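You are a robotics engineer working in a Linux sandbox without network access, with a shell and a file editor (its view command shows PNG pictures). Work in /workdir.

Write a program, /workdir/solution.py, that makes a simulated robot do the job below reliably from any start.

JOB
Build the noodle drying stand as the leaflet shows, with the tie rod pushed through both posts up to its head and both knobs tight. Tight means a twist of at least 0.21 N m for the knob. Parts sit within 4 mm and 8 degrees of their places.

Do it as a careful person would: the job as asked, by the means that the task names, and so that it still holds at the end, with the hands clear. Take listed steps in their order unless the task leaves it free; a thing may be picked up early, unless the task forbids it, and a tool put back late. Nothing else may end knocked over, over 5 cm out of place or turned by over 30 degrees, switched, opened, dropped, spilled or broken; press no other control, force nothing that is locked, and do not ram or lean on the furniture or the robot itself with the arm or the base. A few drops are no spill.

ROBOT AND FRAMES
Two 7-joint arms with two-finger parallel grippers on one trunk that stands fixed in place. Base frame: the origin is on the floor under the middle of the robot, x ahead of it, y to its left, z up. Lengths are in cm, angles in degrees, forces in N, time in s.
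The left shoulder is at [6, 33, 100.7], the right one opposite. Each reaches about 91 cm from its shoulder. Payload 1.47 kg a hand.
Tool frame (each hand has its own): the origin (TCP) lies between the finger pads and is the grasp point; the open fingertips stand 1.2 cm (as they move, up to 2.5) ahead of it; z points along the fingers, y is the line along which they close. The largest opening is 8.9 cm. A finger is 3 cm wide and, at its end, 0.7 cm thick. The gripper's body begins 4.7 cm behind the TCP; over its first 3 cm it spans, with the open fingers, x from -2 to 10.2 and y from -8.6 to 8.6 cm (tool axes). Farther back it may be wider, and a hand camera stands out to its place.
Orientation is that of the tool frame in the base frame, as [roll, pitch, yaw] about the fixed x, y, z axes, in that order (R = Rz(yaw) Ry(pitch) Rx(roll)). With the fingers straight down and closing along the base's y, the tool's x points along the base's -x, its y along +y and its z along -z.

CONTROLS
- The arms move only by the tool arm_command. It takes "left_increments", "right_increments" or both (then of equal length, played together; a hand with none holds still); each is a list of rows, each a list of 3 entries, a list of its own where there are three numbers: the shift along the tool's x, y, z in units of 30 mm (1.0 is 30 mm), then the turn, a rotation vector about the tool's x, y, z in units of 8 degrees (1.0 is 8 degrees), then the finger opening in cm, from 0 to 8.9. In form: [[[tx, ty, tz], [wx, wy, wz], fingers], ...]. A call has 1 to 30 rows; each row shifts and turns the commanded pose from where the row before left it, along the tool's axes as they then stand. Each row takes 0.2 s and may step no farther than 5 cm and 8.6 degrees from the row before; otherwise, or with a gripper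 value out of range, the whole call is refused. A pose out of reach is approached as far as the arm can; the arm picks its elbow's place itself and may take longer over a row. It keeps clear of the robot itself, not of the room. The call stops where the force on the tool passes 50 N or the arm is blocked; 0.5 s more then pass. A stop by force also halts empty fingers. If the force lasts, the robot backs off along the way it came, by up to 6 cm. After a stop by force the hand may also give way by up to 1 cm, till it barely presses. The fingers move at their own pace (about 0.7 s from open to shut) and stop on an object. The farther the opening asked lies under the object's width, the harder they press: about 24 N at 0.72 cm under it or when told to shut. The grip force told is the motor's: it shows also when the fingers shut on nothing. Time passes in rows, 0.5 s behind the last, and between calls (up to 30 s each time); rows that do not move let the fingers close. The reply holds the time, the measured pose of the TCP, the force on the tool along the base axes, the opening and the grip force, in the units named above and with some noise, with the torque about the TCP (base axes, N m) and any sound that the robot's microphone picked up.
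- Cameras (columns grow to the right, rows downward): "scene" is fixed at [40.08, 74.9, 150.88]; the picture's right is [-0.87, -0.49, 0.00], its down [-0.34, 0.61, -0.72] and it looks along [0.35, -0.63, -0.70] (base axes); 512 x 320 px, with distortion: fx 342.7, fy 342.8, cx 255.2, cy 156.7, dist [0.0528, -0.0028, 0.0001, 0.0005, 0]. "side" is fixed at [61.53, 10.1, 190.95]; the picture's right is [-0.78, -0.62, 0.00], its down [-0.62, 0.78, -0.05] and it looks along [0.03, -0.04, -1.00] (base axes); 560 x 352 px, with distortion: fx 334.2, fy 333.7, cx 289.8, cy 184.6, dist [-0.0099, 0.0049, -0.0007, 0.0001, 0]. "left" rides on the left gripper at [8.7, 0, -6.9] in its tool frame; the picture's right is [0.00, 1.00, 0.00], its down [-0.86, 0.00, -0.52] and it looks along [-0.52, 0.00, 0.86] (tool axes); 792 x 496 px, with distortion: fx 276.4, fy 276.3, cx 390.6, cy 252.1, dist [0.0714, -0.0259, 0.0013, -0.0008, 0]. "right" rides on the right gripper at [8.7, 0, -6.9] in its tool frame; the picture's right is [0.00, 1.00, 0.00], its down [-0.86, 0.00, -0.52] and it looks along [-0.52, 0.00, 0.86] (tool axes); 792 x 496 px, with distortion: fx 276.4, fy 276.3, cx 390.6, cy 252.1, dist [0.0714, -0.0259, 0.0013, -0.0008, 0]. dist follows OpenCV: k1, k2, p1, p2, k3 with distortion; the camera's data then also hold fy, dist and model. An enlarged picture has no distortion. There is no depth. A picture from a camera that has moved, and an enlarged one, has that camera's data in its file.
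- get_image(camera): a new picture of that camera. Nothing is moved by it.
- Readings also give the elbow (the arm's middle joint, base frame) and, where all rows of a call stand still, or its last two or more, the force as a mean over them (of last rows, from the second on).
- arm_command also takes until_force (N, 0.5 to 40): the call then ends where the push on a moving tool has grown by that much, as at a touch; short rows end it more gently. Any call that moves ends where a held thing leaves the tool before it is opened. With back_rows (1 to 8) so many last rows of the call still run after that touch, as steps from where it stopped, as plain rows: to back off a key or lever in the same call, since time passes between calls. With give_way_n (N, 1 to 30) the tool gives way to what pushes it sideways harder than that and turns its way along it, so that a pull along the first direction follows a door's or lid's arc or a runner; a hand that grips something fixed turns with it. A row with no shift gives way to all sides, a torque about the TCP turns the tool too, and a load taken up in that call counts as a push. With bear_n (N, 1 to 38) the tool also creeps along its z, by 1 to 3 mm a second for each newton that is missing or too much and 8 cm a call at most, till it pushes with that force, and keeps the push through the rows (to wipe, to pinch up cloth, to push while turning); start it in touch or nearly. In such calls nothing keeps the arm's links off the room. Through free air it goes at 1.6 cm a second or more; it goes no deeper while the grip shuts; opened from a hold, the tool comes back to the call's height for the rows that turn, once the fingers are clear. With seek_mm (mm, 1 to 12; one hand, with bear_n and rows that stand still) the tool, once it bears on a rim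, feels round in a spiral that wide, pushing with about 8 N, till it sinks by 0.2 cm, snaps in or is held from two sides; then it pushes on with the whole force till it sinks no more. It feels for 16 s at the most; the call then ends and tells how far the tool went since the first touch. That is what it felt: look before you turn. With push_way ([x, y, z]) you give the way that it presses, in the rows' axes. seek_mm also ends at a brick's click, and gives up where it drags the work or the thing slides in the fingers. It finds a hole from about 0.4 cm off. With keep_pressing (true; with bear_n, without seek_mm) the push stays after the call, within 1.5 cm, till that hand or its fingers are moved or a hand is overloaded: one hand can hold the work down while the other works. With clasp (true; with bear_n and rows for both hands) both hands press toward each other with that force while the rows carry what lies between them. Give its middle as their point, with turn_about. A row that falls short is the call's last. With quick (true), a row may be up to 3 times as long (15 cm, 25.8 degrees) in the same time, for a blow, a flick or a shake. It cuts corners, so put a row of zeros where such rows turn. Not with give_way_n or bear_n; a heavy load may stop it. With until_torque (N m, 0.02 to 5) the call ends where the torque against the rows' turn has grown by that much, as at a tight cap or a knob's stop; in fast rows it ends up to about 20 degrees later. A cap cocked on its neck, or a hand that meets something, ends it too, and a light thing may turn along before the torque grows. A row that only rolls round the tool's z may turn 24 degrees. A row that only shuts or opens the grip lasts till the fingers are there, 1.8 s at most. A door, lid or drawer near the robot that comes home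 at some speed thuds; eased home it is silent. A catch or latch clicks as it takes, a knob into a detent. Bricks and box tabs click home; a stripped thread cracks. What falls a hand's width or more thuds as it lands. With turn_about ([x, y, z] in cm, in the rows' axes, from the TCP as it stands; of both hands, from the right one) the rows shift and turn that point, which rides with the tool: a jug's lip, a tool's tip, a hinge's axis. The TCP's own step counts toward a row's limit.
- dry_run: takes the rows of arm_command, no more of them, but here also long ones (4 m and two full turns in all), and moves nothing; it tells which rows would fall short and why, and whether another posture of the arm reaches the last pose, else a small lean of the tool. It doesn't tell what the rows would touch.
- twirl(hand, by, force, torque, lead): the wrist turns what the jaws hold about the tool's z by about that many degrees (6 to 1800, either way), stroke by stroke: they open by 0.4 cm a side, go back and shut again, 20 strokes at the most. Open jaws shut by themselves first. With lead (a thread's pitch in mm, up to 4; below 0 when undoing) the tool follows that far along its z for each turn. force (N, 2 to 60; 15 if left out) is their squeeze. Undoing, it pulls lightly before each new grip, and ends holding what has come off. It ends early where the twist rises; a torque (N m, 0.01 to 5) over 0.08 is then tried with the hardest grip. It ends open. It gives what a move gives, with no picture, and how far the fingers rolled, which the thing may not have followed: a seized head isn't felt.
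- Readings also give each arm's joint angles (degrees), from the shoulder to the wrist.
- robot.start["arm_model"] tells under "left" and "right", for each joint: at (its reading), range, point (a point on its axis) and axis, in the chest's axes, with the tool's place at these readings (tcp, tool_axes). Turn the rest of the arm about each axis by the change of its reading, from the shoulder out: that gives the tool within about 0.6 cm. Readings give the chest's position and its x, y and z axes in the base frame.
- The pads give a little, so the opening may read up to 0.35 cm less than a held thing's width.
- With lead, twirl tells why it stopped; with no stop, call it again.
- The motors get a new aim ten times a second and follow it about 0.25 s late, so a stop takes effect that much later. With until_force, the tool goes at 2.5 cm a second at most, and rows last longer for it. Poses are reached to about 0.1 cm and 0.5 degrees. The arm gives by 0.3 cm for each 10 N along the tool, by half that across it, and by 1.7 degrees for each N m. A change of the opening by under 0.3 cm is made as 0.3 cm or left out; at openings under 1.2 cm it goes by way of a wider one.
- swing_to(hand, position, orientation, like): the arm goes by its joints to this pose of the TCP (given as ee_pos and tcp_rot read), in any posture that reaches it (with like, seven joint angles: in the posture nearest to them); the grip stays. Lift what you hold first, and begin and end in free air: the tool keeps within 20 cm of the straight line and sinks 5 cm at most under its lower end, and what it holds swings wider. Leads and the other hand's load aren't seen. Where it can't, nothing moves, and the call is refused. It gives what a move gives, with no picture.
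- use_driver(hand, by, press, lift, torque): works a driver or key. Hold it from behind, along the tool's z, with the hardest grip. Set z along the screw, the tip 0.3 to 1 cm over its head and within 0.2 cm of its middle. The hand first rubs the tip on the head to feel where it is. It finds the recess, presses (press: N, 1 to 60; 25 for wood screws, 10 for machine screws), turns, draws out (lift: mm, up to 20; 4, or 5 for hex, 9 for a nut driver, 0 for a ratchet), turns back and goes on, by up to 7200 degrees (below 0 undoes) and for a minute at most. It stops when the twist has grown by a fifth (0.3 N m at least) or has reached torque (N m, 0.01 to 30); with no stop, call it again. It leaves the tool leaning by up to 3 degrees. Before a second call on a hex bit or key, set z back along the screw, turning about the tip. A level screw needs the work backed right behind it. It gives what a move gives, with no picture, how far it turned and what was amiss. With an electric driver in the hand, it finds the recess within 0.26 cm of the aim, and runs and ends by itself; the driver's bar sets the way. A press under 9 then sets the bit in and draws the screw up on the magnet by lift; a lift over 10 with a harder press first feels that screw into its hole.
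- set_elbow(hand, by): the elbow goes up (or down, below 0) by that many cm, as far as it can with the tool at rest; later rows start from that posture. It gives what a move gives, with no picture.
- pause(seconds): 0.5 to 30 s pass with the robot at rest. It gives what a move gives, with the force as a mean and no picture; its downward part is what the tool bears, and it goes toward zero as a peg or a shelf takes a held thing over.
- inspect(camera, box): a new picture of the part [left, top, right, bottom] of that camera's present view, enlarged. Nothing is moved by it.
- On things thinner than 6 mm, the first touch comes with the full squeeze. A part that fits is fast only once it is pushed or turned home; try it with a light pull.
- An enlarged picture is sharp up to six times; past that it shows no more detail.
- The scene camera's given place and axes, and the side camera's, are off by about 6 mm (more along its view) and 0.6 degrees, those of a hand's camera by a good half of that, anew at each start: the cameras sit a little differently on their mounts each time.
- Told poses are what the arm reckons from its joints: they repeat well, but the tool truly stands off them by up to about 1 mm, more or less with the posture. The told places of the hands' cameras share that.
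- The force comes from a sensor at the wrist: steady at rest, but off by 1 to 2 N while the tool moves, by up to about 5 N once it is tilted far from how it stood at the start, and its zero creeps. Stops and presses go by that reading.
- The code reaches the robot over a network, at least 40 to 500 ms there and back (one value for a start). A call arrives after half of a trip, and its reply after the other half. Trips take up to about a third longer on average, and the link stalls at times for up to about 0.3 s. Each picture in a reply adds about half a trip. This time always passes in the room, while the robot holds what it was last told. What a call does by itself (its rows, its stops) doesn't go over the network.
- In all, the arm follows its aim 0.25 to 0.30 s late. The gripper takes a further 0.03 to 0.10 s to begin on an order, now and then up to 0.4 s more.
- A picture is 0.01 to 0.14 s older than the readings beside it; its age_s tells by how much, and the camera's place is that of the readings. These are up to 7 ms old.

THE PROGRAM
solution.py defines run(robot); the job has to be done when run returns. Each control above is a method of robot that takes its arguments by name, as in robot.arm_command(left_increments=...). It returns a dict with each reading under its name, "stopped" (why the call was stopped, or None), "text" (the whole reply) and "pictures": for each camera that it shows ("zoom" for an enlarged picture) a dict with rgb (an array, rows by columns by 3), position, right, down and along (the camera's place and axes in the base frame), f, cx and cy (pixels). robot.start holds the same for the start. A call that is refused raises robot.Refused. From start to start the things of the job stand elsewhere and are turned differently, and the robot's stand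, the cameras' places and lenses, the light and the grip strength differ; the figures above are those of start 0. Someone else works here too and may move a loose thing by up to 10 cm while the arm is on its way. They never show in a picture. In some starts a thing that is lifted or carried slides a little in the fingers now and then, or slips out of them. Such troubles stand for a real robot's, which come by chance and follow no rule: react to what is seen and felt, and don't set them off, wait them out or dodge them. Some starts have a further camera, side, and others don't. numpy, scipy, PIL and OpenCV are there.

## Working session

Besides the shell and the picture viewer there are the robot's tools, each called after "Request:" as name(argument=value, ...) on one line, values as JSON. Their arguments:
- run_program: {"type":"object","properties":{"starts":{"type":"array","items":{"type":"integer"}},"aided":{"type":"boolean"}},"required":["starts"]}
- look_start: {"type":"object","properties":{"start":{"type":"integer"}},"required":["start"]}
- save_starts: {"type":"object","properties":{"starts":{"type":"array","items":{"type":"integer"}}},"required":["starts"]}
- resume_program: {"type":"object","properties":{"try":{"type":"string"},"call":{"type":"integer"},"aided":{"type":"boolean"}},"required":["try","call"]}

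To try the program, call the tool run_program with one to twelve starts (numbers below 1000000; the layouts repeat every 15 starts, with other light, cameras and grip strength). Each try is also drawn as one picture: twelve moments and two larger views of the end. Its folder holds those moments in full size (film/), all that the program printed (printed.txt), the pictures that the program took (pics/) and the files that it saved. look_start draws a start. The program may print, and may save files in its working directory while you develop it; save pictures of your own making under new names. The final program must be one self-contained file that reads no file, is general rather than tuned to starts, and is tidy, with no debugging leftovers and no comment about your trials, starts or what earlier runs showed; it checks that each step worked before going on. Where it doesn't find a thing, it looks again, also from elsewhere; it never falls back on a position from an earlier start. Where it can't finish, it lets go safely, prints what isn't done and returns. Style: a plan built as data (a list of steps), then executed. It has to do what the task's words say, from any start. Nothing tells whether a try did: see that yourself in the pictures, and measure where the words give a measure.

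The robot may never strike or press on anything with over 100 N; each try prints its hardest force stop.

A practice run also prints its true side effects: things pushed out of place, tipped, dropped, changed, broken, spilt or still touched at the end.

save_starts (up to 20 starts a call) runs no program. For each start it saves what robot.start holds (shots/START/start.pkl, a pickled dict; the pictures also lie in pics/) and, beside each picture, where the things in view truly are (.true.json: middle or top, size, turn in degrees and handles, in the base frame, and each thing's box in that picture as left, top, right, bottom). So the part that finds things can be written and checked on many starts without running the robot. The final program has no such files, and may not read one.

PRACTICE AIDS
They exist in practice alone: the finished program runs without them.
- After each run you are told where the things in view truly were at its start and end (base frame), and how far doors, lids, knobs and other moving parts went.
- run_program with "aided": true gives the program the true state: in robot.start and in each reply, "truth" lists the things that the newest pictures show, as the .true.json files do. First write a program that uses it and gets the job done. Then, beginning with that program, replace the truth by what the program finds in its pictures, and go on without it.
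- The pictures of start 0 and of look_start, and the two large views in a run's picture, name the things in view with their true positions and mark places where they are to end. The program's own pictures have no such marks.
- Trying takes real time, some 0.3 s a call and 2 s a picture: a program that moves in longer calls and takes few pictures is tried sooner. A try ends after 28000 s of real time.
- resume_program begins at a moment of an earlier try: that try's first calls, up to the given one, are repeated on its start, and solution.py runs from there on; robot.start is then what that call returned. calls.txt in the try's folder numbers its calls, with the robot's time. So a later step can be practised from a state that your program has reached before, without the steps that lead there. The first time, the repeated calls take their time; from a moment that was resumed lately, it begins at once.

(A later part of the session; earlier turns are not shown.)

Request:
run_program(starts=[165,166,167,168,169,170,171,172,173,174,175,176], aided=true)

```text
start 165: the program ran to its end; ended at 1376 s after 654 calls; force stops 0; side effects: none; picture: runs/047_start165/film.png
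truly, at the start (base frame, cm): base board middle [70.9, 2.5, 75.7], turned -87.0 degrees; post middle [67.5, -19.5, 75.1], turned -87.0 degrees; notched bar middle [79.6, -29.6, 75.0], turned -86.0 degrees; post middle [70.1, -24.3, 75.1], turned -91.0 degrees; notched bar middle [74.7, -34.6, 75.0], turned -89.0 degrees; tie rod middle [71.9, -44.0, 75.8], turned -99.0 degrees; drying rod middle [73.2, 44.5, 75.8], turned -97.0 degrees; drying rod middle [72.6, 40.4, 75.8], turned -97.0 degrees; drying rod middle [72.1, 36.3, 75.8], turned -97.0 degrees; drying rod middle [71.5, 32.0, 75.8], turned -97.0 degrees; drying rod middle [71.0, 27.9, 75.8], turned -97.0 degrees; drying rod middle [70.4, 23.7, 75.8], turned -97.0 degrees; flour pan middle [86.5, 4.2, 75.1], turned -89.0 degrees; knob middle [59.0, 15.1, 75.1], turned -80.0 degrees; knob middle [56.8, -1.3, 75.1], turned -95.0 degrees
truly, at the end (base frame, cm): base board middle [70.9, 2.5, 75.7], turned -87.0 degrees; post middle [70.1, 15.5, 86.1], turned -87.0 degrees; notched bar middle [70.2, 15.5, 94.9], turned -87.0 degrees; post middle [71.6, -10.4, 86.1], turned -86.0 degrees; notched bar middle [71.6, -10.5, 94.9], turned -87.0 degrees; tie rod middle [70.9, 1.9, 84.3], turned 3.0 degrees; drying rod middle [74.6, 2.6, 95.5], turned -177.0 degrees; drying rod middle [61.3, 1.9, 95.5], turned -177.0 degrees; drying rod middle [77.5, 2.9, 95.5], turned -177.0 degrees; drying rod middle [64.3, 2.1, 95.5], turned -177.0 degrees; drying rod middle [80.4, 2.9, 95.5], turned -177.0 degrees; drying rod middle [67.2, 2.3, 95.5], turned -177.0 degrees; flour pan middle [70.9, 2.5, 78.0], turned -87.0 degrees; knob middle [70.1, 15.5, 97.0], turned -33.0 degrees; knob middle [71.6, -10.4, 97.0], turned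 -63.0 degrees
The stand is built.
end at call 653 t 1376 cpu 138

start 166: the program ran to its end; ended at 1422 s after 680 calls; force stops 0; side effects: none; picture: runs/047_start166/film.png
truly, at the start (base frame, cm): base board middle [70.9, -0.9, 75.7], turned -88.0 degrees; post middle [73.4, -21.2, 75.1], turned -88.0 degrees; notched bar middle [71.2, -32.0, 75.0], turned -93.0 degrees; post middle [71.0, -27.2, 75.1], turned -89.0 degrees; notched bar middle [65.4, -38.7, 75.0], turned -87.0 degrees; tie rod middle [70.2, -47.3, 75.8], turned -101.0 degrees; drying rod middle [69.6, 47.3, 75.8], turned -88.0 degrees; drying rod middle [69.8, 43.2, 75.8], turned -88.0 degrees; drying rod middle [69.9, 39.0, 75.8], turned -88.0 degrees; drying rod middle [70.1, 34.7, 75.8], turned -88.0 degrees; drying rod middle [70.2, 30.6, 75.8], turned -88.0 degrees; drying rod middle [70.4, 26.3, 75.8], turned -88.0 degrees; flour pan middle [86.7, 11.2, 75.1], turned -87.0 degrees; knob middle [58.2, 6.5, 75.1], turned -77.0 degrees; knob middle [58.9, -2.9, 75.1], turned -103.0 degrees
truly, at the end (base frame, cm): base board middle [70.9, -0.9, 75.7], turned -88.0 degrees; post middle [70.5, 12.1, 86.1], turned -88.0 degrees; notched bar middle [70.4, 12.1, 94.9], turned -88.0 degrees; post middle [71.4, -13.8, 86.1], turned -87.0 degrees; notched bar middle [71.5, -13.9, 94.9], turned -88.0 degrees; tie rod middle [71.0, -1.5, 84.3], turned 2.0 degrees; drying rod middle [74.5, -0.8, 95.5], turned -178.0 degrees; drying rod middle [61.4, -1.1, 95.5], turned -178.0 degrees; drying rod middle [77.5, -0.7, 95.5], turned -178.0 degrees; drying rod middle [64.4, -1.2, 95.5], turned -178.0 degrees; drying rod middle [80.5, -0.5, 95.5], turned -178.0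 degrees; drying rod middle [67.3, -1.0, 95.5], turned -178.0 degrees; flour pan middle [71.0, -0.9, 78.0], turned -88.0 degrees; knob middle [70.5, 12.1, 97.0], turned -26.0 degrees; knob middle [71.4, -13.8, 97.0], turned -71.0 degrees
The stand is built.
end at call 680 t 1422 cpu 140

start 167: the program ran to its end; ended at 1327 s after 690 calls; force stops 0; side effects: none; picture: runs/047_start167/film.png
truly, at the start (base frame, cm): base board middle [70.9, -1.0, 75.7], turned -87.0 degrees; post middle [70.3, -21.4, 75.1], turned -86.0 degrees; notched bar middle [77.2, -31.5, 75.0], turned -91.0 degrees; post middle [69.7, -26.8, 75.1], turned -89.0 degrees; notched bar middle [77.1, -37.3, 75.0], turned -91.0 degrees; tie rod middle [74.6, -45.1, 75.8], turned -103.0 degrees; drying rod middle [73.5, 41.2, 75.8], turned -89.0 degrees; drying rod middle [73.6, 37.1, 75.8], turned -89.0 degrees; drying rod middle [73.7, 32.9, 75.8], turned -89.0 degrees; drying rod middle [73.8, 28.6, 75.8], turned -89.0 degrees; drying rod middle [73.9, 24.5, 75.8], turned -89.0 degrees; drying rod middle [74.0, 20.3, 75.8], turned -89.0 degrees; flour pan middle [86.8, 5.6, 75.1], turned -95.0 degrees; knob middle [57.7, 2.9, 75.1], turned -92.0 degrees; knob middle [58.6, -6.1, 75.1], turned -119.0 degrees
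truly, at the end (base frame, cm): base board middle [70.9, -1.0, 75.7], turned -87.0 degrees; post middle [70.3, 11.9, 86.1], turned -87.0 degrees; notched bar middle [70.3, 11.9, 94.9], turned -86.0 degrees; post middle [71.7, -14.0, 86.1], turned -87.0 degrees; notched bar middle [71.7, -14.0, 94.9], turned -87.0 degrees; tie rod middle [71.0, -1.6, 84.3], turned 3.0 degrees; drying rod middle [74.6, -0.9, 95.5], turned -177.0 degrees; drying rod middle [61.4, -1.4, 95.5], turned -177.0 degrees; drying rod middle [77.6, -0.5, 95.5], turned -177.0 degrees; drying rod middle [64.4, -1.3, 95.5], turned -177.0 degrees; drying rod middle [80.6, -0.4, 95.5], turned -177.0 degrees; drying rod middle [67.3, -1.1, 95.5], turned -177.0 degrees; flour pan middle [71.0, -0.9, 78.0], turned -87.0 degrees; knob middle [70.3, 11.9, 97.0], turned -34.0 degrees; knob middle [71.7, -14.0, 97.0], turned -86.0 degrees
The stand is built.
end at call 690 t 1327 cpu 136

start 168: the program ran to its end; ended at 1542 s after 790 calls; force stops 0; side effects: none; picture: runs/047_start168/film.png
truly, at the start (base frame, cm): base board middle [70.7, 0.8, 75.7], turned -88.0 degrees; post middle [70.9, -19.6, 75.1], turned -83.0 degrees; notched bar middle [72.2, -31.3, 75.0], turned -89.0 degrees; post middle [68.3, -26.2, 75.1], turned -85.0 degrees; notched bar middle [74.6, -39.1, 75.0], turned -91.0 degrees; tie rod middle [72.2, -45.6, 75.8], turned -99.0 degrees; drying rod middle [76.0, 44.5, 75.8], turned -107.0 degrees; drying rod middle [74.8, 40.5, 75.8], turned -107.0 degrees; drying rod middle [73.6, 36.5, 75.8], turned -107.0 degrees; drying rod middle [72.4, 32.4, 75.8], turned -107.0 degrees; drying rod middle [71.2, 28.4, 75.8], turned -107.0 degrees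; drying rod middle [69.9, 24.3, 75.8], turned -107.0 degrees; flour pan middle [88.0, 3.7, 75.1], turned -87.0 degrees; knob middle [58.6, 10.7, 75.1], turned -98.0 degrees; knob middle [56.5, -1.0, 75.1], turned -82.0 degrees
truly, at the end (base frame, cm): base board middle [70.7, 0.8, 75.7], turned -88.0 degrees; post middle [70.1, 13.8, 86.1], turned -88.0 degrees; notched bar middle [70.1, 13.7, 94.9], turned -88.0 degrees; post middle [71.2, -12.2, 86.1], turned -87.0 degrees; notched bar middle [71.2, -12.3, 94.9], turned -88.0 degrees; tie rod middle [70.7, 0.1, 84.3], turned 2.0 degrees; drying rod middle [74.3, 0.7, 95.5], turned -178.0 degrees; drying rod middle [61.1, 0.3, 95.5], turned -178.0 degrees; drying rod middle [77.3, 1.0, 95.5], turned -178.0 degrees; drying rod middle [64.0, 0.4, 95.5], turned -178.0 degrees; drying rod middle [80.2, 1.1, 95.5], turned -178.0 degrees; drying rod middle [67.1, 0.5, 95.5], turned -178.0 degrees; flour pan middle [70.7, 0.6, 78.0], turned -88.0 degrees; knob middle [70.1, 13.8, 97.0], turned -47.0 degrees; knob middle [71.2, -12.2, 97.0], turned -46.0 degrees
drying rod at -9.6 cm: the rod slipped out of the fingers
   at call 656
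drying rod at +3.6 cm: the rod slipped out of the fingers
   at call 719
The stand is built.
end at call 790 t 1542 cpu 156

start 169: the program ran to its end; ended at 1238 s after 665 calls; force stops 0; side effects: none; picture: runs/047_start169/film.png
truly, at the start (base frame, cm): base board middle [70.7, 1.3, 75.7], turned -90.0 degrees; post middle [66.0, -17.5, 75.1], turned -90.0 degrees; notched bar middle [70.8, -31.5, 75.0], turned -90.0 degrees; post middle [73.5, -25.7, 75.1], turned -100.0 degrees; notched bar middle [68.6, -38.6, 75.0], turned -106.0 degrees; tie rod middle [76.8, -46.5, 75.8], turned -89.0 degrees; drying rod middle [74.7, 46.7, 75.8], turned -86.0 degrees; drying rod middle [75.0, 42.6, 75.8], turned -86.0 degrees; drying rod middle [75.3, 38.4, 75.8], turned -86.0 degrees; drying rod middle [75.6, 34.1, 75.8], turned -86.0 degrees; drying rod middle [75.9, 30.0, 75.8], turned -86.0 degrees; drying rod middle [76.2, 25.7, 75.8], turned -86.0 degrees; flour pan middle [85.8, -5.2, 75.1], turned -90.0 degrees; knob middle [56.8, 2.8, 75.1], turned -72.0 degrees; knob middle [57.0, 8.7, 75.1], turned -98.0 degrees
truly, at the end (base frame, cm): base board middle [70.7, 1.3, 75.7], turned -90.0 degrees; post middle [70.7, -11.7, 86.1], turned -90.0 degrees; notched bar middle [70.8, 14.3, 94.9], turned -91.0 degrees; post middle [70.8, 14.3, 86.1], turned -90.0 degrees; notched bar middle [70.6, -11.7, 94.9], turned -90.0 degrees; tie rod middle [70.7, 0.8, 84.3], turned 0.0 degrees; drying rod middle [74.3, 1.2, 95.5], turned 179.0 degrees; drying rod middle [61.2, 1.2, 95.5], turned 180.0 degrees; drying rod middle [77.3, 1.3, 95.5], turned 179.0 degrees; drying rod middle [64.1, 1.3, 95.5], turned 180.0 degrees; drying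 rod middle [80.4, 1.0, 95.5], turned 180.0 degrees; drying rod middle [67.0, 1.2, 95.5], turned 180.0 degrees; flour pan middle [70.8, 1.3, 78.0], turned -91.0 degrees; knob middle [70.7, -11.7, 97.0], turned -42.0 degrees; knob middle [70.8, 14.3, 97.0], turned -41.0 degrees
The stand is built.
end at call 665 t 1238 cpu 145

start 170: the program ran to its end; ended at 1440 s after 664 calls; force stops 0; side effects: none; picture: runs/047_start170/film.png
truly, at the start (base frame, cm): base board middle [70.6, 2.5, 75.7], turned -87.0 degrees; post middle [68.7, -17.3, 75.1], turned -90.0 degrees; notched bar middle [65.6, -32.1, 75.0], turned -91.0 degrees; post middle [73.2, -24.7, 75.1], turned -93.0 degrees; notched bar middle [76.2, -38.8, 75.0], turned -86.0 degrees; tie rod middle [72.2, -45.8, 75.8], turned -83.0 degrees; drying rod middle [71.4, 45.9, 75.8], turned -74.0 degrees; drying rod middle [72.5, 41.9, 75.8], turned -74.0 degrees; drying rod middle [73.6, 37.9, 75.8], turned -74.0 degrees; drying rod middle [74.8, 33.8, 75.8], turned -74.0 degrees; drying rod middle [75.9, 29.8, 75.8], turned -74.0 degrees; drying rod middle [77.1, 25.7, 75.8], turned -74.0 degrees; flour pan middle [88.8, -7.4, 75.1], turned -90.0 degrees; knob middle [56.9, 10.1, 75.1], turned -77.0 degrees; knob middle [56.1, 0.9, 75.1], turned -110.0 degrees
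truly, at the end (base frame, cm): base board middle [70.6, 2.5, 75.7], turned -87.0 degrees; post middle [70.1, 15.4, 86.1], turned -87.0 degrees; notched bar middle [70.1, 15.4, 94.9], turned -88.0 degrees; post middle [71.2, -10.5, 86.1], turned -87.0 degrees; notched bar middle [71.2, -10.5, 94.9], turned -87.0 degrees; tie rod middle [70.7, 1.9, 84.3], turned 3.0 degrees; drying rod middle [74.3, 2.5, 95.5], turned -178.0 degrees; drying rod middle [61.1, 2.0, 95.5], turned -177.0 degrees; drying rod middle [77.2, 2.9, 95.5], turned -177.0 degrees; drying rod middle [64.0, 2.1, 95.5], turned -177.0 degrees; drying rod middle [80.2, 2.9, 95.5], turned -178.0 degrees; drying rod middle [67.1, 2.3, 95.5], turned -177.0 degrees; flour pan middle [70.7, 2.4, 78.0], turned -87.0 degrees; knob middle [70.1, 15.4, 97.0], turned -25.0 degrees; knob middle [71.2, -10.5, 97.0], turned -82.0 degrees
The stand is built.
end at call 663 t 1440 cpu 140

start 171: the program ran to its end; ended at 1620 s after 821 calls; force stops 0; side effects: none; picture: runs/047_start171/film.png
truly, at the start (base frame, cm): base board middle [70.6, 1.8, 75.7], turned -94.0 degrees; post middle [65.4, -21.5, 75.1], turned -88.0 degrees; notched bar middle [70.8, -31.5, 75.0], turned -90.0 degrees; post middle [71.7, -26.5, 75.1], turned -92.0 degrees; notched bar middle [68.8, -36.9, 75.0], turned -90.0 degrees; tie rod middle [73.6, -43.6, 75.8], turned -83.0 degrees; drying rod middle [76.9, 46.3, 75.8], turned -89.0 degrees; drying rod middle [77.0, 42.2, 75.8], turned -89.0 degrees; drying rod middle [77.1, 38.0, 75.8], turned -89.0 degrees; drying rod middle [77.1, 33.7, 75.8], turned -89.0 degrees; drying rod middle [77.2, 29.6, 75.8], turned -89.0 degrees; drying rod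 middle [77.3, 25.3, 75.8], turned -89.0 degrees; flour pan middle [86.6, -5.8, 75.1], turned -86.0 degrees; knob middle [57.5, 5.1, 75.1], turned -85.0 degrees; knob middle [56.6, -7.2, 75.1], turned -56.0 degrees
truly, at the end (base frame, cm): base board middle [70.6, 1.8, 75.7], turned -94.0 degrees; post middle [71.6, 14.8, 86.1], turned -94.0 degrees; notched bar middle [71.6, 14.8, 94.9], turned -94.0 degrees; post middle [69.6, -11.1, 86.1], turned -94.0 degrees; notched bar middle [69.6, -11.1, 94.9], turned -95.0 degrees; tie rod middle [70.6, 1.3, 84.3], turned -5.0 degrees; drying rod middle [74.3, 1.7, 95.5], turned 176.0 degrees; drying rod middle [61.0, 2.7, 95.5], turned 176.0 degrees; drying rod middle [77.1, 1.3, 95.5], turned 176.0 degrees; drying rod middle [64.0, 2.4, 95.5], turned 176.0 degrees; drying rod middle [80.1, 1.1, 95.5], turned 176.0 degrees; drying rod middle [67.0, 2.1, 95.5], turned 176.0 degrees; flour pan middle [70.7, 1.9, 78.0], turned -94.0 degrees; knob middle [71.6, 14.8, 97.0], turned -28.0 degrees; knob middle [69.6, -11.1, 97.0], turned -18.0 degrees
right post: the fingers met something on their way to the post
   at call 86
right post: the fingers met something on their way to the post
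   at call 114
right knob on its stud: the right hand has no clear way to [ 69.3 -12.  103.3]
   at call 460
The stand is built.
end at call 819 t 1620 cpu 169

start 172: the program ran to its end; ended at 1256 s after 679 calls; force stops 0; side effects: none; picture: runs/047_start172/film.png
truly, at the start (base frame, cm): base board middle [70.4, 2.3, 75.7], turned -86.0 degrees; post middle [72.2, -20.5, 75.1], turned -85.0 degrees; notched bar middle [72.2, -32.7, 75.0], turned -89.0 degrees; post middle [67.3, -26.5, 75.1], turned -89.0 degrees; notched bar middle [71.7, -37.1, 75.0], turned -89.0 degrees; tie rod middle [73.4, -45.9, 75.8], turned -75.0 degrees; drying rod middle [77.2, 45.0, 75.8], turned -94.0 degrees; drying rod middle [76.9, 40.9, 75.8], turned -94.0 degrees; drying rod middle [76.6, 36.7, 75.8], turned -94.0 degrees; drying rod middle [76.4, 32.4, 75.8], turned -94.0 degrees; drying rod middle [76.1, 28.3, 75.8], turned -94.0 degrees; drying rod middle [75.8, 24.0, 75.8], turned -94.0 degrees; flour pan middle [86.6, 3.3, 75.1], turned -85.0 degrees; knob middle [58.0, 7.0, 75.1], turned -93.0 degrees; knob middle [55.5, -2.9, 75.1], turned -81.0 degrees
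truly, at the end (base frame, cm): base board middle [70.4, 2.3, 75.7], turned -86.0 degrees; post middle [69.4, 15.2, 86.1], turned -85.0 degrees; notched bar middle [69.4, 15.2, 94.9], turned -85.0 degrees; post middle [71.4, -10.7, 86.1], turned -84.0 degrees; notched bar middle [71.4, -10.7, 94.9], turned -85.0 degrees; tie rod middle [70.4, 1.7, 84.3], turned 5.0 degrees; drying rod middle [73.9, 2.5, 95.5], turned -176.0 degrees; drying rod middle [60.9, 1.6, 95.5], turned -176.0 degrees; drying rod middle [77.0, 2.9, 95.5], turned -176.0 degrees; drying rod middle [63.8, 1.8, 95.5], turned -175.0 degrees; drying rod middle [79.9, 2.9, 95.5], turned -175.0 degrees; drying rod middle [66.8, 2.0, 95.5], turned -176.0 degrees; flour pan middle [70.4, 2.2, 78.0], turned -86.0 degrees; knob middle [69.4, 15.2, 97.0], turned -38.0 degrees; knob middle [71.4, -10.7, 97.0], turned -46.0 degrees
The stand is built.
end at call 679 t 1256 cpu 138

start 173: the program ran to its end; ended at 1798 s after 984 calls; force stops 0; side effects: none; picture: runs/047_start173/film.png
truly, at the start (base frame, cm): base board middle [69.1, 0.5, 75.7], turned -89.0 degrees; post middle [64.9, -20.1, 75.1], turned -95.0 degrees; notched bar middle [71.5, -31.7, 75.0], turned -91.0 degrees; post middle [67.6, -26.4, 75.1], turned -94.0 degrees; notched bar middle [75.8, -37.1, 75.0], turned -86.0 degrees; tie rod middle [81.9, -46.6, 75.8], turned -78.0 degrees; drying rod middle [69.6, 42.4, 75.8], turned -83.0 degrees; drying rod middle [70.1, 38.3, 75.8], turned -83.0 degrees; drying rod middle [70.6, 34.2, 75.8], turned -83.0 degrees; drying rod middle [71.2, 29.9, 75.8], turned -83.0 degrees; drying rod middle [71.7, 25.8, 75.8], turned -83.0 degrees; drying rod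 middle [72.3, 21.6, 75.8], turned -83.0 degrees; flour pan middle [86.2, 3.9, 75.1], turned -103.0 degrees; knob middle [57.0, 1.8, 75.1], turned -91.0 degrees; knob middle [56.3, -4.8, 75.1], turned -97.0 degrees
truly, at the end (base frame, cm): base board middle [69.1, 0.5, 75.7], turned -89.0 degrees; post middle [69.0, 13.5, 86.1], turned -90.0 degrees; notched bar middle [69.0, 13.5, 94.9], turned -89.0 degrees; post middle [69.3, -12.5, 86.1], turned -88.0 degrees; notched bar middle [69.3, -12.5, 94.9], turned -89.0 degrees; tie rod middle [69.1, -0.2, 84.3], turned 1.0 degrees; drying rod middle [69.6, 42.4, 75.8], turned -83.0 degrees; drying rod middle [70.1, 38.3, 75.8], turned -83.0 degrees; drying rod middle [70.6, 34.2, 75.8], turned -83.0 degrees; drying rod middle [71.2, 29.9, 75.8], turned -83.0 degrees; drying rod middle [71.7, 25.8, 75.8], turned -83.0 degrees; drying rod middle [72.3, 21.6, 75.8], turned -83.0 degrees; flour pan middle [69.2, 0.4, 78.0], turned -89.0 degrees; knob middle [69.0, 13.5, 97.0], turned -31.0 degrees; knob middle [69.3, -12.5, 97.0], turned -62.0 degrees
look over the table: the pictures of the board do not agree
   at call 26
look over the table: the board is not in sight
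   at call 32
left post: the post is off its place by [-0.02  0.44  0.16] cm
   at call 107
tie rod up to its head: the tie rod is not seen where it should be
   at call 254
posts upright: the posts do not stay upright
   at call 629
posts upright: the posts do not stay upright
   at call 699
posts upright: the posts do not stay upright
   at call 769
posts upright: the posts do not stay upright
   at call 840
posts upright: the posts do not stay upright
   at call 910
posts upright: the posts do not stay upright
   at call 980
Not done: posts upright, tie rod still up to its head, drying rod at -3.6 cm, drying rod at +9.6 cm, drying rod at -6.6 cm, drying rod at +6.6 cm, drying rod at -9.6 cm, drying rod at +3.6 cm, last look, hands clear
end at call 984 t 1798 cpu 210

start 174: the program ran to its end; ended at 1592 s after 826 calls; force stops 0; side effects: none; picture: runs/047_start174/film.png
truly, at the start (base frame, cm): base board middle [70.9, 0.6, 75.7], turned -95.0 degrees; post middle [74.4, -21.3, 75.1], turned -86.0 degrees; notched bar middle [70.0, -32.6, 75.0], turned -91.0 degrees; post middle [69.4, -27.5, 75.1], turned -90.0 degrees; notched bar middle [72.8, -40.4, 75.0], turned -88.0 degrees; tie rod middle [70.4, -47.9, 75.8], turned -102.0 degrees; drying rod middle [75.2, 46.5, 75.8], turned -101.0 degrees; drying rod middle [74.4, 42.5, 75.8], turned -101.0 degrees; drying rod middle [73.6, 38.4, 75.8], turned -101.0 degrees; drying rod middle [72.8, 34.2, 75.8], turned -101.0 degrees; drying rod middle [72.1, 30.1, 75.8], turned -101.0 degrees; drying rod middle [71.2, 25.9, 75.8], turned -101.0 degrees; flour pan middle [87.5, 2.6, 75.1], turned -91.0 degrees; knob middle [58.1, 12.1, 75.1], turned -92.0 degrees; knob middle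 [55.8, -3.1, 75.1], turned -90.0 degrees
truly, at the end (base frame, cm): base board middle [71.2, -4.0, 75.7], turned -92.0 degrees; post middle [71.6, 9.0, 86.1], turned -92.0 degrees; notched bar middle [71.7, 9.0, 94.9], turned -92.0 degrees; post middle [70.7, -17.0, 86.1], turned -91.0 degrees; notched bar middle [70.8, -17.0, 94.9], turned -92.0 degrees; tie rod middle [71.2, -4.6, 84.3], turned -2.0 degrees; drying rod middle [74.8, -4.2, 95.5], turned 178.0 degrees; drying rod middle [61.7, -3.7, 95.5], turned 178.0 degrees; drying rod middle [77.9, -4.0, 95.5], turned 178.0 degrees; drying rod middle [64.6, -3.8, 95.5], turned 178.0 degrees; drying rod middle [80.8, -4.3, 95.5], turned 178.0 degrees; drying rod middle [67.6, -3.9, 95.5], turned 178.0 degrees; flour pan middle [71.2, -4.1, 78.0], turned -92.0 degrees; knob middle [71.6, 9.0, 97.0], turned -46.0 degrees; knob middle [70.7, -17.0, 97.0], turned -62.0 degrees
tie rod through the left post: the tie rod has missed the left post
   at call 172
tie rod through the left post: the post is not seen where it should be
   at call 218
tie rod through the left post: the post is not seen where it should be
   at call 277
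The stand is built.
end at call 826 t 1592 cpu 181

start 175: the program ran to its end; ended at 1382 s after 707 calls; force stops 0; side effects: none; picture: runs/047_start175/film.png
truly, at the start (base frame, cm): base board middle [71.5, -1.8, 75.7], turned -91.0 degrees; post middle [68.3, -21.2, 75.1], turned -91.0 degrees; notched bar middle [72.7, -31.6, 75.0], turned -89.0 degrees; post middle [72.8, -26.7, 75.1], turned -90.0 degrees; notched bar middle [66.7, -38.4, 75.0], turned -81.0 degrees; tie rod middle [73.2, -46.4, 75.8], turned -84.0 degrees; drying rod middle [72.7, 44.4, 75.8], turned -84.0 degrees; drying rod middle [73.1, 40.3, 75.8], turned -84.0 degrees; drying rod middle [73.5, 36.1, 75.8], turned -84.0 degrees; drying rod middle [74.0, 31.9, 75.8], turned -84.0 degrees; drying rod middle [74.4, 27.8, 75.8], turned -84.0 degrees; drying rod middle [74.8, 23.5, 75.8], turned -84.0 degrees; flour pan middle [86.3, 1.0, 75.1], turned -90.0 degrees; knob middle [58.8, 8.9, 75.1], turned -53.0 degrees; knob middle [59.0, 1.1, 75.1], turned -72.0 degrees
truly, at the end (base frame, cm): base board middle [71.5, -1.8, 75.7], turned -91.0 degrees; post middle [71.7, 11.2, 86.1], turned -91.0 degrees; notched bar middle [71.7, 11.2, 94.9], turned -91.0 degrees; post middle [71.3, -14.8, 86.1], turned -91.0 degrees; notched bar middle [71.3, -14.8, 94.9], turned -91.0 degrees; tie rod middle [71.5, -2.3, 84.3], turned -1.0 degrees; drying rod middle [75.1, -2.0, 95.5], turned 179.0 degrees; drying rod middle [61.9, -1.6, 95.5], turned 179.0 degrees; drying rod middle [78.1, -1.9, 95.5], turned 179.0 degrees; drying rod middle [64.9, -1.6, 95.5], turned 179.0 degrees; drying rod middle [81.0, -1.9, 95.5], turned 179.0 degrees; drying rod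 middle [67.8, -1.6, 95.5], turned 179.0 degrees; flour pan middle [71.6, -1.8, 78.0], turned -91.0 degrees; knob middle [71.7, 11.2, 97.0], turned -9.0 degrees; knob middle [71.3, -14.8, 97.0], turned -42.0 degrees
The stand is built.
end at call 707 t 1382 cpu 146

start 176: the program ran to its end; ended at 1666 s after 789 calls; force stops 0; side effects: none; picture: runs/047_start176/film.png
truly, at the start (base frame, cm): base board middle [69.5, 2.0, 75.7], turned -93.0 degrees; post middle [67.7, -17.5, 75.1], turned -89.0 degrees; notched bar middle [72.4, -32.4, 75.0], turned -93.0 degrees; post middle [74.1, -25.1, 75.1], turned -77.0 degrees; notched bar middle [71.4, -38.3, 75.0], turned -88.0 degrees; tie rod middle [75.8, -44.5, 75.8], turned -91.0 degrees; drying rod middle [74.6, 45.8, 75.8], turned -85.0 degrees; drying rod middle [75.0, 41.7, 75.8], turned -85.0 degrees; drying rod middle [75.3, 37.5, 75.8], turned -85.0 degrees; drying rod middle [75.7, 33.2, 75.8], turned -85.0 degrees; drying rod middle [76.1, 29.1, 75.8], turned -85.0 degrees; drying rod middle [76.4, 24.9, 75.8], turned -85.0 degrees; flour pan middle [86.2, 2.8, 75.1], turned -95.0 degrees; knob middle [57.6, 5.1, 75.1], turned -77.0 degrees; knob middle [56.1, -5.8, 75.1], turned -89.0 degrees
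truly, at the end (base frame, cm): base board middle [69.5, 2.0, 75.7], turned -93.0 degrees; post middle [70.1, 14.9, 86.1], turned -92.0 degrees; notched bar middle [70.2, 14.9, 94.9], turned -93.0 degrees; post middle [68.9, -11.0, 86.1], turned -93.0 degrees; notched bar middle [68.9, -11.0, 94.9], turned -93.0 degrees; tie rod middle [69.5, 1.4, 84.4], turned -3.0 degrees; drying rod middle [73.2, 1.7, 95.5], turned 177.0 degrees; drying rod middle [60.0, 2.5, 95.5], turned 177.0 degrees; drying rod middle [76.2, 1.6, 95.5], turned 177.0 degrees; drying rod middle [63.0, 2.3, 95.5], turned 177.0 degrees; drying rod middle [79.2, 1.3, 95.5], turned 177.0 degrees; drying rod middle [65.9, 2.2, 95.5], turned 177.0 degrees; flour pan middle [69.6, 2.0, 78.0], turned -93.0 degrees; knob middle [70.1, 14.9, 97.0], turned -21.0 degrees; knob middle [68.9, -11.0, 97.0], turned -55.0 degrees
drying rod at +9.6 cm: the rod slipped out of the fingers
   at call 599
drying rod at -9.6 cm: the rod slipped out of the fingers
   at call 707
The stand is built.
end at call 789 t 1666 cpu 176
```

```bash
cd /workdir && ls && wc -l src/*.py && ls runs | tail -15
```

```text
__pycache__
bak
build.sh
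dbuild.sh
dev
lay.py
pics
runs
shots
solution.py
src
start0
  110 src/10_geom.py
  192 src/20_models.py
  228 src/30_vision.py
  151 src/35_search.py
  164 src/40_motion.py
  287 src/50_job.py
  341 src/55_handling.py
  269 src/60_steps.py
  206 src/65_knobs.py
   58 src/90_plan.py
 2006 total
044_start162
045_start141
046_start150
047_start165
047_start166
047_start167
047_start168
047_start169
047_start170
047_start171
047_start172
047_start173
047_start174
047_start175
047_start176
```

```bash
cd /workdir && cat src/10_geom.py src/20_models.py
```

```text
"""Builds the noodle drying stand: pan, posts, tie rod, notched bars, knobs and drying rods.

Lengths are in cm, angles in degrees. A pose is a 4 x 4 matrix. The parts are found and measured
in the hand cameras' pictures by fitting models of their edges; every joint is made by feel.
"""
import collections
import contextlib
import functools
import itertools
import time

import cv2
import numpy as np
from numpy.linalg import inv
from scipy.linalg import block_diag
from scipy.ndimage import binary_erosion, distance_transform_edt
from scipy.optimize import least_squares
from scipy.spatial.transform import Rotation

X, Y, Z = np.eye(3)


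class Trouble(Exception):
    """A step did not go as planned; it may be tried again."""


class Slipped(Trouble):
    """The fingers have lost what they held."""


# ---------------------------------------------------------------- geometry

def unit(v):
    return np.asarray(v, float) / np.linalg.norm(v)


def rot(axis, degrees):
    return cv2.Rodrigues(unit(axis) * np.radians(float(degrees)))[0]


def rotvec(R):
    return Rotation.from_matrix(R[:3, :3]).as_rotvec(degrees=True)


def pose(p=(0, 0, 0), R=np.eye(3)):
    T = np.eye(4)
    T[:3, :3], T[:3, 3] = R, p
    return T


def twist(d):
    """The pose that shifts by d[:3] and turns by the rotation vector d[3:]."""
    return pose(d[:3], Rotation.from_rotvec(d[3:], degrees=True).as_matrix())


def untwist(T):
    return np.concatenate([T[:3, 3], rotvec(T)])


def apply(T, points):
    return np.asarray(points, float) @ T[:3, :3].T + T[:3, 3]


def shifted(T, by):
    return pose(by) @ T


def between(a, b, share):
    """The pose that far along the straight way from a to b."""
    return pose(a[:3, 3] + share * (b[:3, 3] - a[:3, 3]),
                a[:3, :3] @ Rotation.from_rotvec(share * rotvec(inv(a) @ b), degrees=True).as_matrix())


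def about(point, R):
    """The motion that turns by R about the point."""
    return pose(point - R @ point, R)


def apart(a, b):
    """The angle between two orientations."""
    return np.linalg.norm(rotvec(a[:3, :3].T @ b[:3, :3]))


def steps_between(a, b):
    """Poses on the straight way from a to b, close enough together to miss no obstacle; the middle ones first."""
    n = int(np.ceil(max(np.linalg.norm((a - b)[:3, 3]) / 1.5, apart(a, b) / 5) - 1e-6))
    return (between(a, b, i / n) for i in sorted(range(1, n + 1), key=lambda i: -(i & -i)))


def nudges(frame, shifts=(0, 0, 0), turns=(0, 0, 0), step=0.4):
    """The motions on a grid that reaches so far along and about the frame's axes."""
    ticks = [np.linspace(-reach, reach, 2 * round(reach / size) + 1)
             for reaches, size in ((shifts, step), (turns, 3.75 * step)) for reach in reaches]
    back = inv(frame)
    return (frame @ twist(d) @ back for d in itertools.product(*ticks))


def heading(v):
    return np.degrees(np.arctan2(v[1], v[0]))


def angle_between(a, b):
    return np.degrees(np.arccos(np.clip(unit(a) @ unit(b), -1, 1)))


def turn_onto(a, b):
    """The smallest rotation that takes direction a to direction b."""
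    axis = np.cross(a, b)
    return np.eye(3) if np.linalg.norm(axis) < 1e-9 else rot(axis, angle_between(a, b))


# ---------------------------------------------------------------- the kit

class Shape:
    """A solid made of boxes (x0, x1, y0, y1, z0, z1) and of cylinders (radius, z0, z1) round z.

    trusted tells which edge points are matched to pictures. A rod's first cylinder is its shaft. spots are dark
    places that tell which way round it lies: the point, its normal, a lighter point, and their least log contrast.
    """

    def __init__(self, boxes=(), cylinders=(), spacing=0.3, shiny=False, trusted=None, rod=False, spots=()):
        b = np.array(boxes, float).reshape(-1, 3, 2)
        self.low, self.high = b.min(2), b.max(2)
        self.cylinders, self.spacing, self.shiny, self.trusted = list(cylinders), spacing, shiny, trusted
        self.rod, self.spots = rod, [np.array(column) for column in zip(*spots)]
        self.bounds = np.vstack([self.low, self.high] + [[(-r, -r, z0), (r, r, z1)] for r, z0, z1 in cylinders])
        self.creases = self._creases()
        self.points = np.vstack([self.creases[:, :3]] + [
            [[radius * x, radius * y, z] for z in self._steps(z0, z1) for x, y in ((1, 0), (0, 1), (-1, 0), (0, -1))]
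            for radius, z0, z1 in self.cylinders])

    def contains(self, P, grow=0.0):
        inside = ((P > self.bounds.min(0) - grow) & (P < self.bounds.max(0) + grow)).all(1)
        if inside.any():
            P = P[inside]
            found = ((P[:, None] > self.low - grow) & (P[:, None] < self.high + grow)).all(2).any(1)
            for radius, z0, z1 in self.cylinders:
                found |= (np.hypot(P[:, 0], P[:, 1]) < radius + grow) & (P[:, 2] > z0 - grow) & (P[:, 2] < z1 + grow)
            inside[inside] = found
        return inside

    def _steps(self, a, b):
        n = max(1, int(abs(b - a) / self.spacing))
        return a + (b - a) * (np.arange(n) + 0.5) / n

    def _creases(self):
        """Rows of point, tangent, the two faces' normals, and 1 for an outer edge or 0 for an inner."""
        rows, axes = [np.zeros((0, 13))], np.eye(3)
        for low, high in zip(self.low, self.high):
            for k, si, sj in np.ndindex(3, 2, 2):
                i, j = (k + 1) % 3, (k + 2) % 3
                along = self._steps(low[k], high[k])
                P = np.zeros((len(along), 3))
                P[:, k], P[:, i], P[:, j] = along, (low, high)[si][i], (low, high)[sj][j]
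                a, b = axes[i] * (2 * si - 1), axes[j] * (2 * sj - 1)
                on_a, on_b, across = (self.contains(P + 0.005 * d) for d in (a - b, b - a, a + b))
                for keep, n1, n2, outer in ((~on_a & ~on_b & ~across, a, b, 1),
                                            (on_b & across & ~on_a, a, -b, 0),
                                            (on_a & across & ~on_b, -a, b, 0)):
                    rows.append(np.c_[P[keep], np.tile(np.r_[axes[k], n1, n2, outer], (keep.sum(), 1))])
        for radius, z0, z1 in self.cylinders:
            t = self._steps(0, 2 * np.pi * radius) / radius
            out, one = np.c_[np.cos(t), np.sin(t), 0 * t], np.ones((len(t), 1))
            for z, face in ((z0, -Z), (z1, Z)):
                if not any(r > radius and a - 0.01 < z < b + 0.01 for r, a, b in self.cylinders):
                    rows.append(np.c_[out * radius + z * Z, np.cross(Z, out), out, one * face, one])
        return np.vstack(rows)

    def outline(self, eye):
        """Points and tangents of the edges that face the eye, and each one's outward direction
        (zero where the edge is no silhouette)."""
        c = self.creases
        sight = eye - c[:, :3]
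        sight /= np.linalg.norm(sight, axis=1, keepdims=True)
        facing = np.sort(np.c_[(sight * c[:, 6:9]).sum(1), (sight * c[:, 9:12]).sum(1)], axis=1)
        outer = c[:, 12] > 0
        rim = outer & (facing[:, 0] <= 0) & (facing[:, 1] > 0)
        keep = (rim | (facing[:, 0] > np.where(outer, 0.2, 0.0))) & (not self.rod)
        rows = [np.c_[c[:, :6], (c[:, 6:9] + c[:, 9:12]) * rim[:, None]][keep]]
        distance = np.hypot(eye[0], eye[1])
        for radius, z0, z1 in self.cylinders:
            for side in (-1, 1) if distance > 1.5 * radius else ():
                t = np.arctan2(eye[1], eye[0]) + side * np.arccos(radius / distance)
                out, z = np.array([np.cos(t), np.sin(t), 0]), self._steps(z0, z1)
                rows.append(np.c_[out * radius + z[:, None] * Z, np.tile(np.r_[Z, out], (len(z), 1))])
        rows = np.vstack(rows)
        if self.trusted:
            rows = rows[self.trusted(rows[:, :3]) & rows[:, 6:].any(1)]
        return rows[:, :3], rows[:, 3:6], rows[:, 6:]

    def hides(self, eye, P, grow):
        """Whether the solid, grown by that much, lies between the eye and each point."""
        d = P - eye
        d[np.abs(d) < 1e-9] = 1e-9
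        t0, t1 = (self.low - grow - eye) / d[:, None], (self.high + grow - eye) / d[:, None]
        enter, leave = np.minimum(t0, t1).max(2), np.maximum(t0, t1).min(2)
        hidden = (np.maximum(enter, 0) < np.minimum(leave, 1)).any(1)
        for radius, z0, z1 in self.cylinders:
            a, b = (d[:, :2] ** 2).sum(1), d[:, :2] @ eye[:2]
            root = np.sqrt(np.maximum(b * b - a * (eye[:2] @ eye[:2] - (radius + grow) ** 2), 0))
            ends = np.sort(np.c_[z0 - grow - eye[2], z1 + grow - eye[2]] / d[:, 2:], axis=1)
            hidden |= (np.maximum((-b - root) / a, ends[:, 0]).clip(0)
                       < np.minimum((-b + root) / a, ends[:, 1]).clip(None, 1))
        return hidden


def mirrored(boxes, axis):
    """The boxes and their mirror images across the plane normal to that axis."""
    sign = np.ones(6)
    sign[2 * axis:2 * axis + 2] = -1
    return list(boxes) + [tuple(sign * b) for b in boxes]


# Board: origin in the middle of its top, y along it.
BOARD_THICK, SOCKET_Y, SOCKET_DEPTH, SOCKET, CLEAT_HIGH = 2.84, 12.98, 1.92, 1.165, 0.58
BOARD = Shape(mirrored([(SOCKET, 7.48, -15.98, 15.98, -2.7, 0), (5.18, 5.73, -2.98, 2.98, 0, CLEAT_HIGH)], 0)
              + mirrored([(-SOCKET, SOCKET, SOCKET_Y + SOCKET, 15.98, -2.7, 0),
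                          (1.02, 3.98, 9.69, 10.23, 0, CLEAT_HIGH), (-3.98, -1.02, 9.69, 10.23, 0, CLEAT_HIGH)], 1)
              + [(-SOCKET, SOCKET, SOCKET - SOCKET_Y, SOCKET_Y - SOCKET, -2.7, 0)], spacing=0.4)

# Pan: origin under the middle of its floor, y along it. Only the straight parts of its rim are matched.
PAN_X, PAN_Y, PAN_HIGH, PAN_WALL = 5.03, 9.52, 2.15, 0.12
PAN = Shape(mirrored([(PAN_X - PAN_WALL, PAN_X, 1.2 - PAN_Y, PAN_Y - 1.2, 0, PAN_HIGH)], 0)
            + mirrored([(1.2 - PAN_X, PAN_X - 1.2, PAN_Y - PAN_WALL, PAN_Y, 0, PAN_HIGH)], 1)
            + [(PAN_WALL - PAN_X, PAN_X - PAN_WALL, PAN_WALL - PAN_Y, PAN_Y - PAN_WALL, 0, PAN_HIGH - 0.3)], shiny=True,
            trusted=lambda P: (P[:, 2] > PAN_HIGH - 0.01) & (np.abs(P[:, :2]) > [PAN_X - 0.01, PAN_Y - 0.01]).any(1))

# Post: origin in the middle of its foot, z toward the stud, y along the cross hole.
POST_HALF, HOLE_Z, HOLE, SHOULDER_Z, TENON_Z, STUD_Z = 1.095, 9.48, 0.675, 18.97, 20.66, 22.37
POST = Shape(mirrored([(HOLE, POST_HALF, -POST_HALF, POST_HALF, HOLE_Z - HOLE, HOLE_Z + HOLE)], 0)
             + [(-0.9, 0.9, -0.9, 0.9, 0, 0.19),
                (-POST_HALF, POST_HALF, -POST_HALF, POST_HALF, 0.19, HOLE_Z - HOLE),
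                (-POST_HALF, POST_HALF, -POST_HALF, POST_HALF, HOLE_Z + HOLE, SHOULDER_Z),
                (-0.595, 0.595, -0.595, 0.595, SHOULDER_Z, TENON_Z)], [(0.28, TENON_Z, STUD_Z)], spacing=0.25,
             spots=[((x, side * POST_HALF, HOLE_Z + z), side * Y, (x, side * POST_HALF, HOLE_Z + 5 * z), 0.2)
                    for side in (-1, 1) for x in (-0.3, 0.3) for z in (-0.3, 0.3)])

# Notched bar: origin in the middle of its underside, x along it.
BAR_LONG, BAR_HALF, BAR_HIGH, NOTCH_FLOOR, MORTISE, NOTCHES = 22.76, 1.195, 1.98, 0.98, 0.64, (3.6, 6.6, 9.6)
BAR = Shape(mirrored([(x0, x1, -BAR_HALF, BAR_HALF, z0, z1) for x0, x1, z0, z1 in (
    (MORTISE, BAR_LONG / 2, 0, NOTCH_FLOOR), (MORTISE, 2.9, NOTCH_FLOOR, BAR_HIGH),
    (4.3, 5.9, NOTCH_FLOOR, 1.75), (4.44, 5.76, 1.75, BAR_HIGH),
    (7.3, 8.9, NOTCH_FLOOR, 1.75), (7.44, 8.76, 1.75, BAR_HIGH),
    (10.3, BAR_LONG / 2, NOTCH_FLOOR, 1.75), (10.44, BAR_LONG / 2, 1.75, BAR_HIGH))], 0)
    + mirrored([(-MORTISE, MORTISE, MORTISE, BAR_HALF, 0, BAR_HIGH)], 1), spacing=0.25)

# Tie rod: origin under its head, z toward the tip.
TIE_LONG, TIE_RADIUS, HEAD_LONG, HEAD_RADIUS = 29.15, 0.595, 2.0, 1.085
TIE = Shape(cylinders=[(TIE_RADIUS, 0, TIE_LONG - 0.25), (0.42, TIE_LONG - 0.25, TIE_LONG),
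                       (HEAD_RADIUS, -HEAD_LONG, 0)], spacing=0.25, shiny=True, rod=True,
            spots=[(HEAD_RADIUS * out - HEAD_LONG / 2 * Z, out, TIE_RADIUS * out + 3 * Z, 0.5)
                   for out in (X, Y, -X, -Y)])
HEAD = Shape(cylinders=[(HEAD_RADIUS, 0.2 - HEAD_LONG, 0), (0.88, -HEAD_LONG, 0.2 - HEAD_LONG)], spacing=0.15,
             shiny=True, trusted=lambda P: P[:, 2] < -0.05)

# Knob: origin in the middle of its underside.
KNOB_HIGH, KNOB_RADIUS, NECK_HIGH = 2.2, 1.48, 0.8
KNOB = Shape(cylinders=[(1.03, 0, NECK_HIGH), (KNOB_RADIUS, NECK_HIGH, 1.97), (1.27, 1.97, KNOB_HIGH)], spacing=0.15)

# Drying rod, without its rounded ends: origin in its middle, z along it.
ROD_LONG, ROD_RADIUS = 31.74, 0.597
ROD = Shape(cylinders=[(ROD_RADIUS, -ROD_LONG / 2, ROD_LONG / 2)], spacing=0.25, rod=True)


def fingertip(gap):
    """How far the fingertips stand ahead of the TCP: they swing on 5.5 cm links."""
    return np.sqrt(5.5 ** 2 - (gap / 2 - 0.9) ** 2) - 3.0


@functools.lru_cache(None)
def gripper(gap):
    """Boxes round the fingers, their links, the gripper's body and the wrist, in the tool frame."""
    tip, y = fingertip(gap), gap / 2
    return Shape(mirrored([(-1.5, 1.5, y, y + 0.7, tip - 2, tip), (-1.5, 1.5, y, y + 1.3, -6, tip - 0.9),
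                           (-1.6, 1.6, y, y + 2.2, -6, tip - 4.2), (-1.2, 1.2, y, y + 3.5, -6, tip - 5.2),
                           (-1.2, 1.2, y, y + 4.8, -9.3, tip - 6.2)], 1)
                 + [(-2.6, 2.6, -5, 5, -8, -4.7), (-3.7, 3.7, -5.1, 5.1, -16.5, -8),
                    (-5.9, -3, -2.5, 2.5, -12.8, -8.2), (-4.3, 4.3, -5.3, 5.3, -29, -16.5)], spacing=1.0)


CAMERA = Shape([(7, 10.7, -1.4, 1.4, -10.5, -6.6), (3.5, 8, -0.7, 0.7, -13.6, -9)], spacing=1.0)
EYE = np.array([8.7, 0, -6.9])


def touch(a, T_a, b, T_b, margin):
    """Whether two shapes at these poses come nearer to each other than the margin."""
    T = inv(T_a) @ T_b
    return a.contains(apply(T, b.points), margin).any() or b.contains(apply(inv(T), a.points), margin).any()


class Part:
    """A thing and its pose: in the base frame, or in the tool frame of the hand that holds it."""

    def __init__(self, name, shape, T):
        self.name, self.shape, self.T = name, shape, T
        self.askew = True               # unless it was seen to lie flat, or in its holder
        self.hand = self.gap = None     # while it is held
        self.key = self.seat = None     # once it has a place in the stand

    def pose_in(self, view):
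        return view.tools[self.hand.side] @ self.T if self.hand else self.T
```

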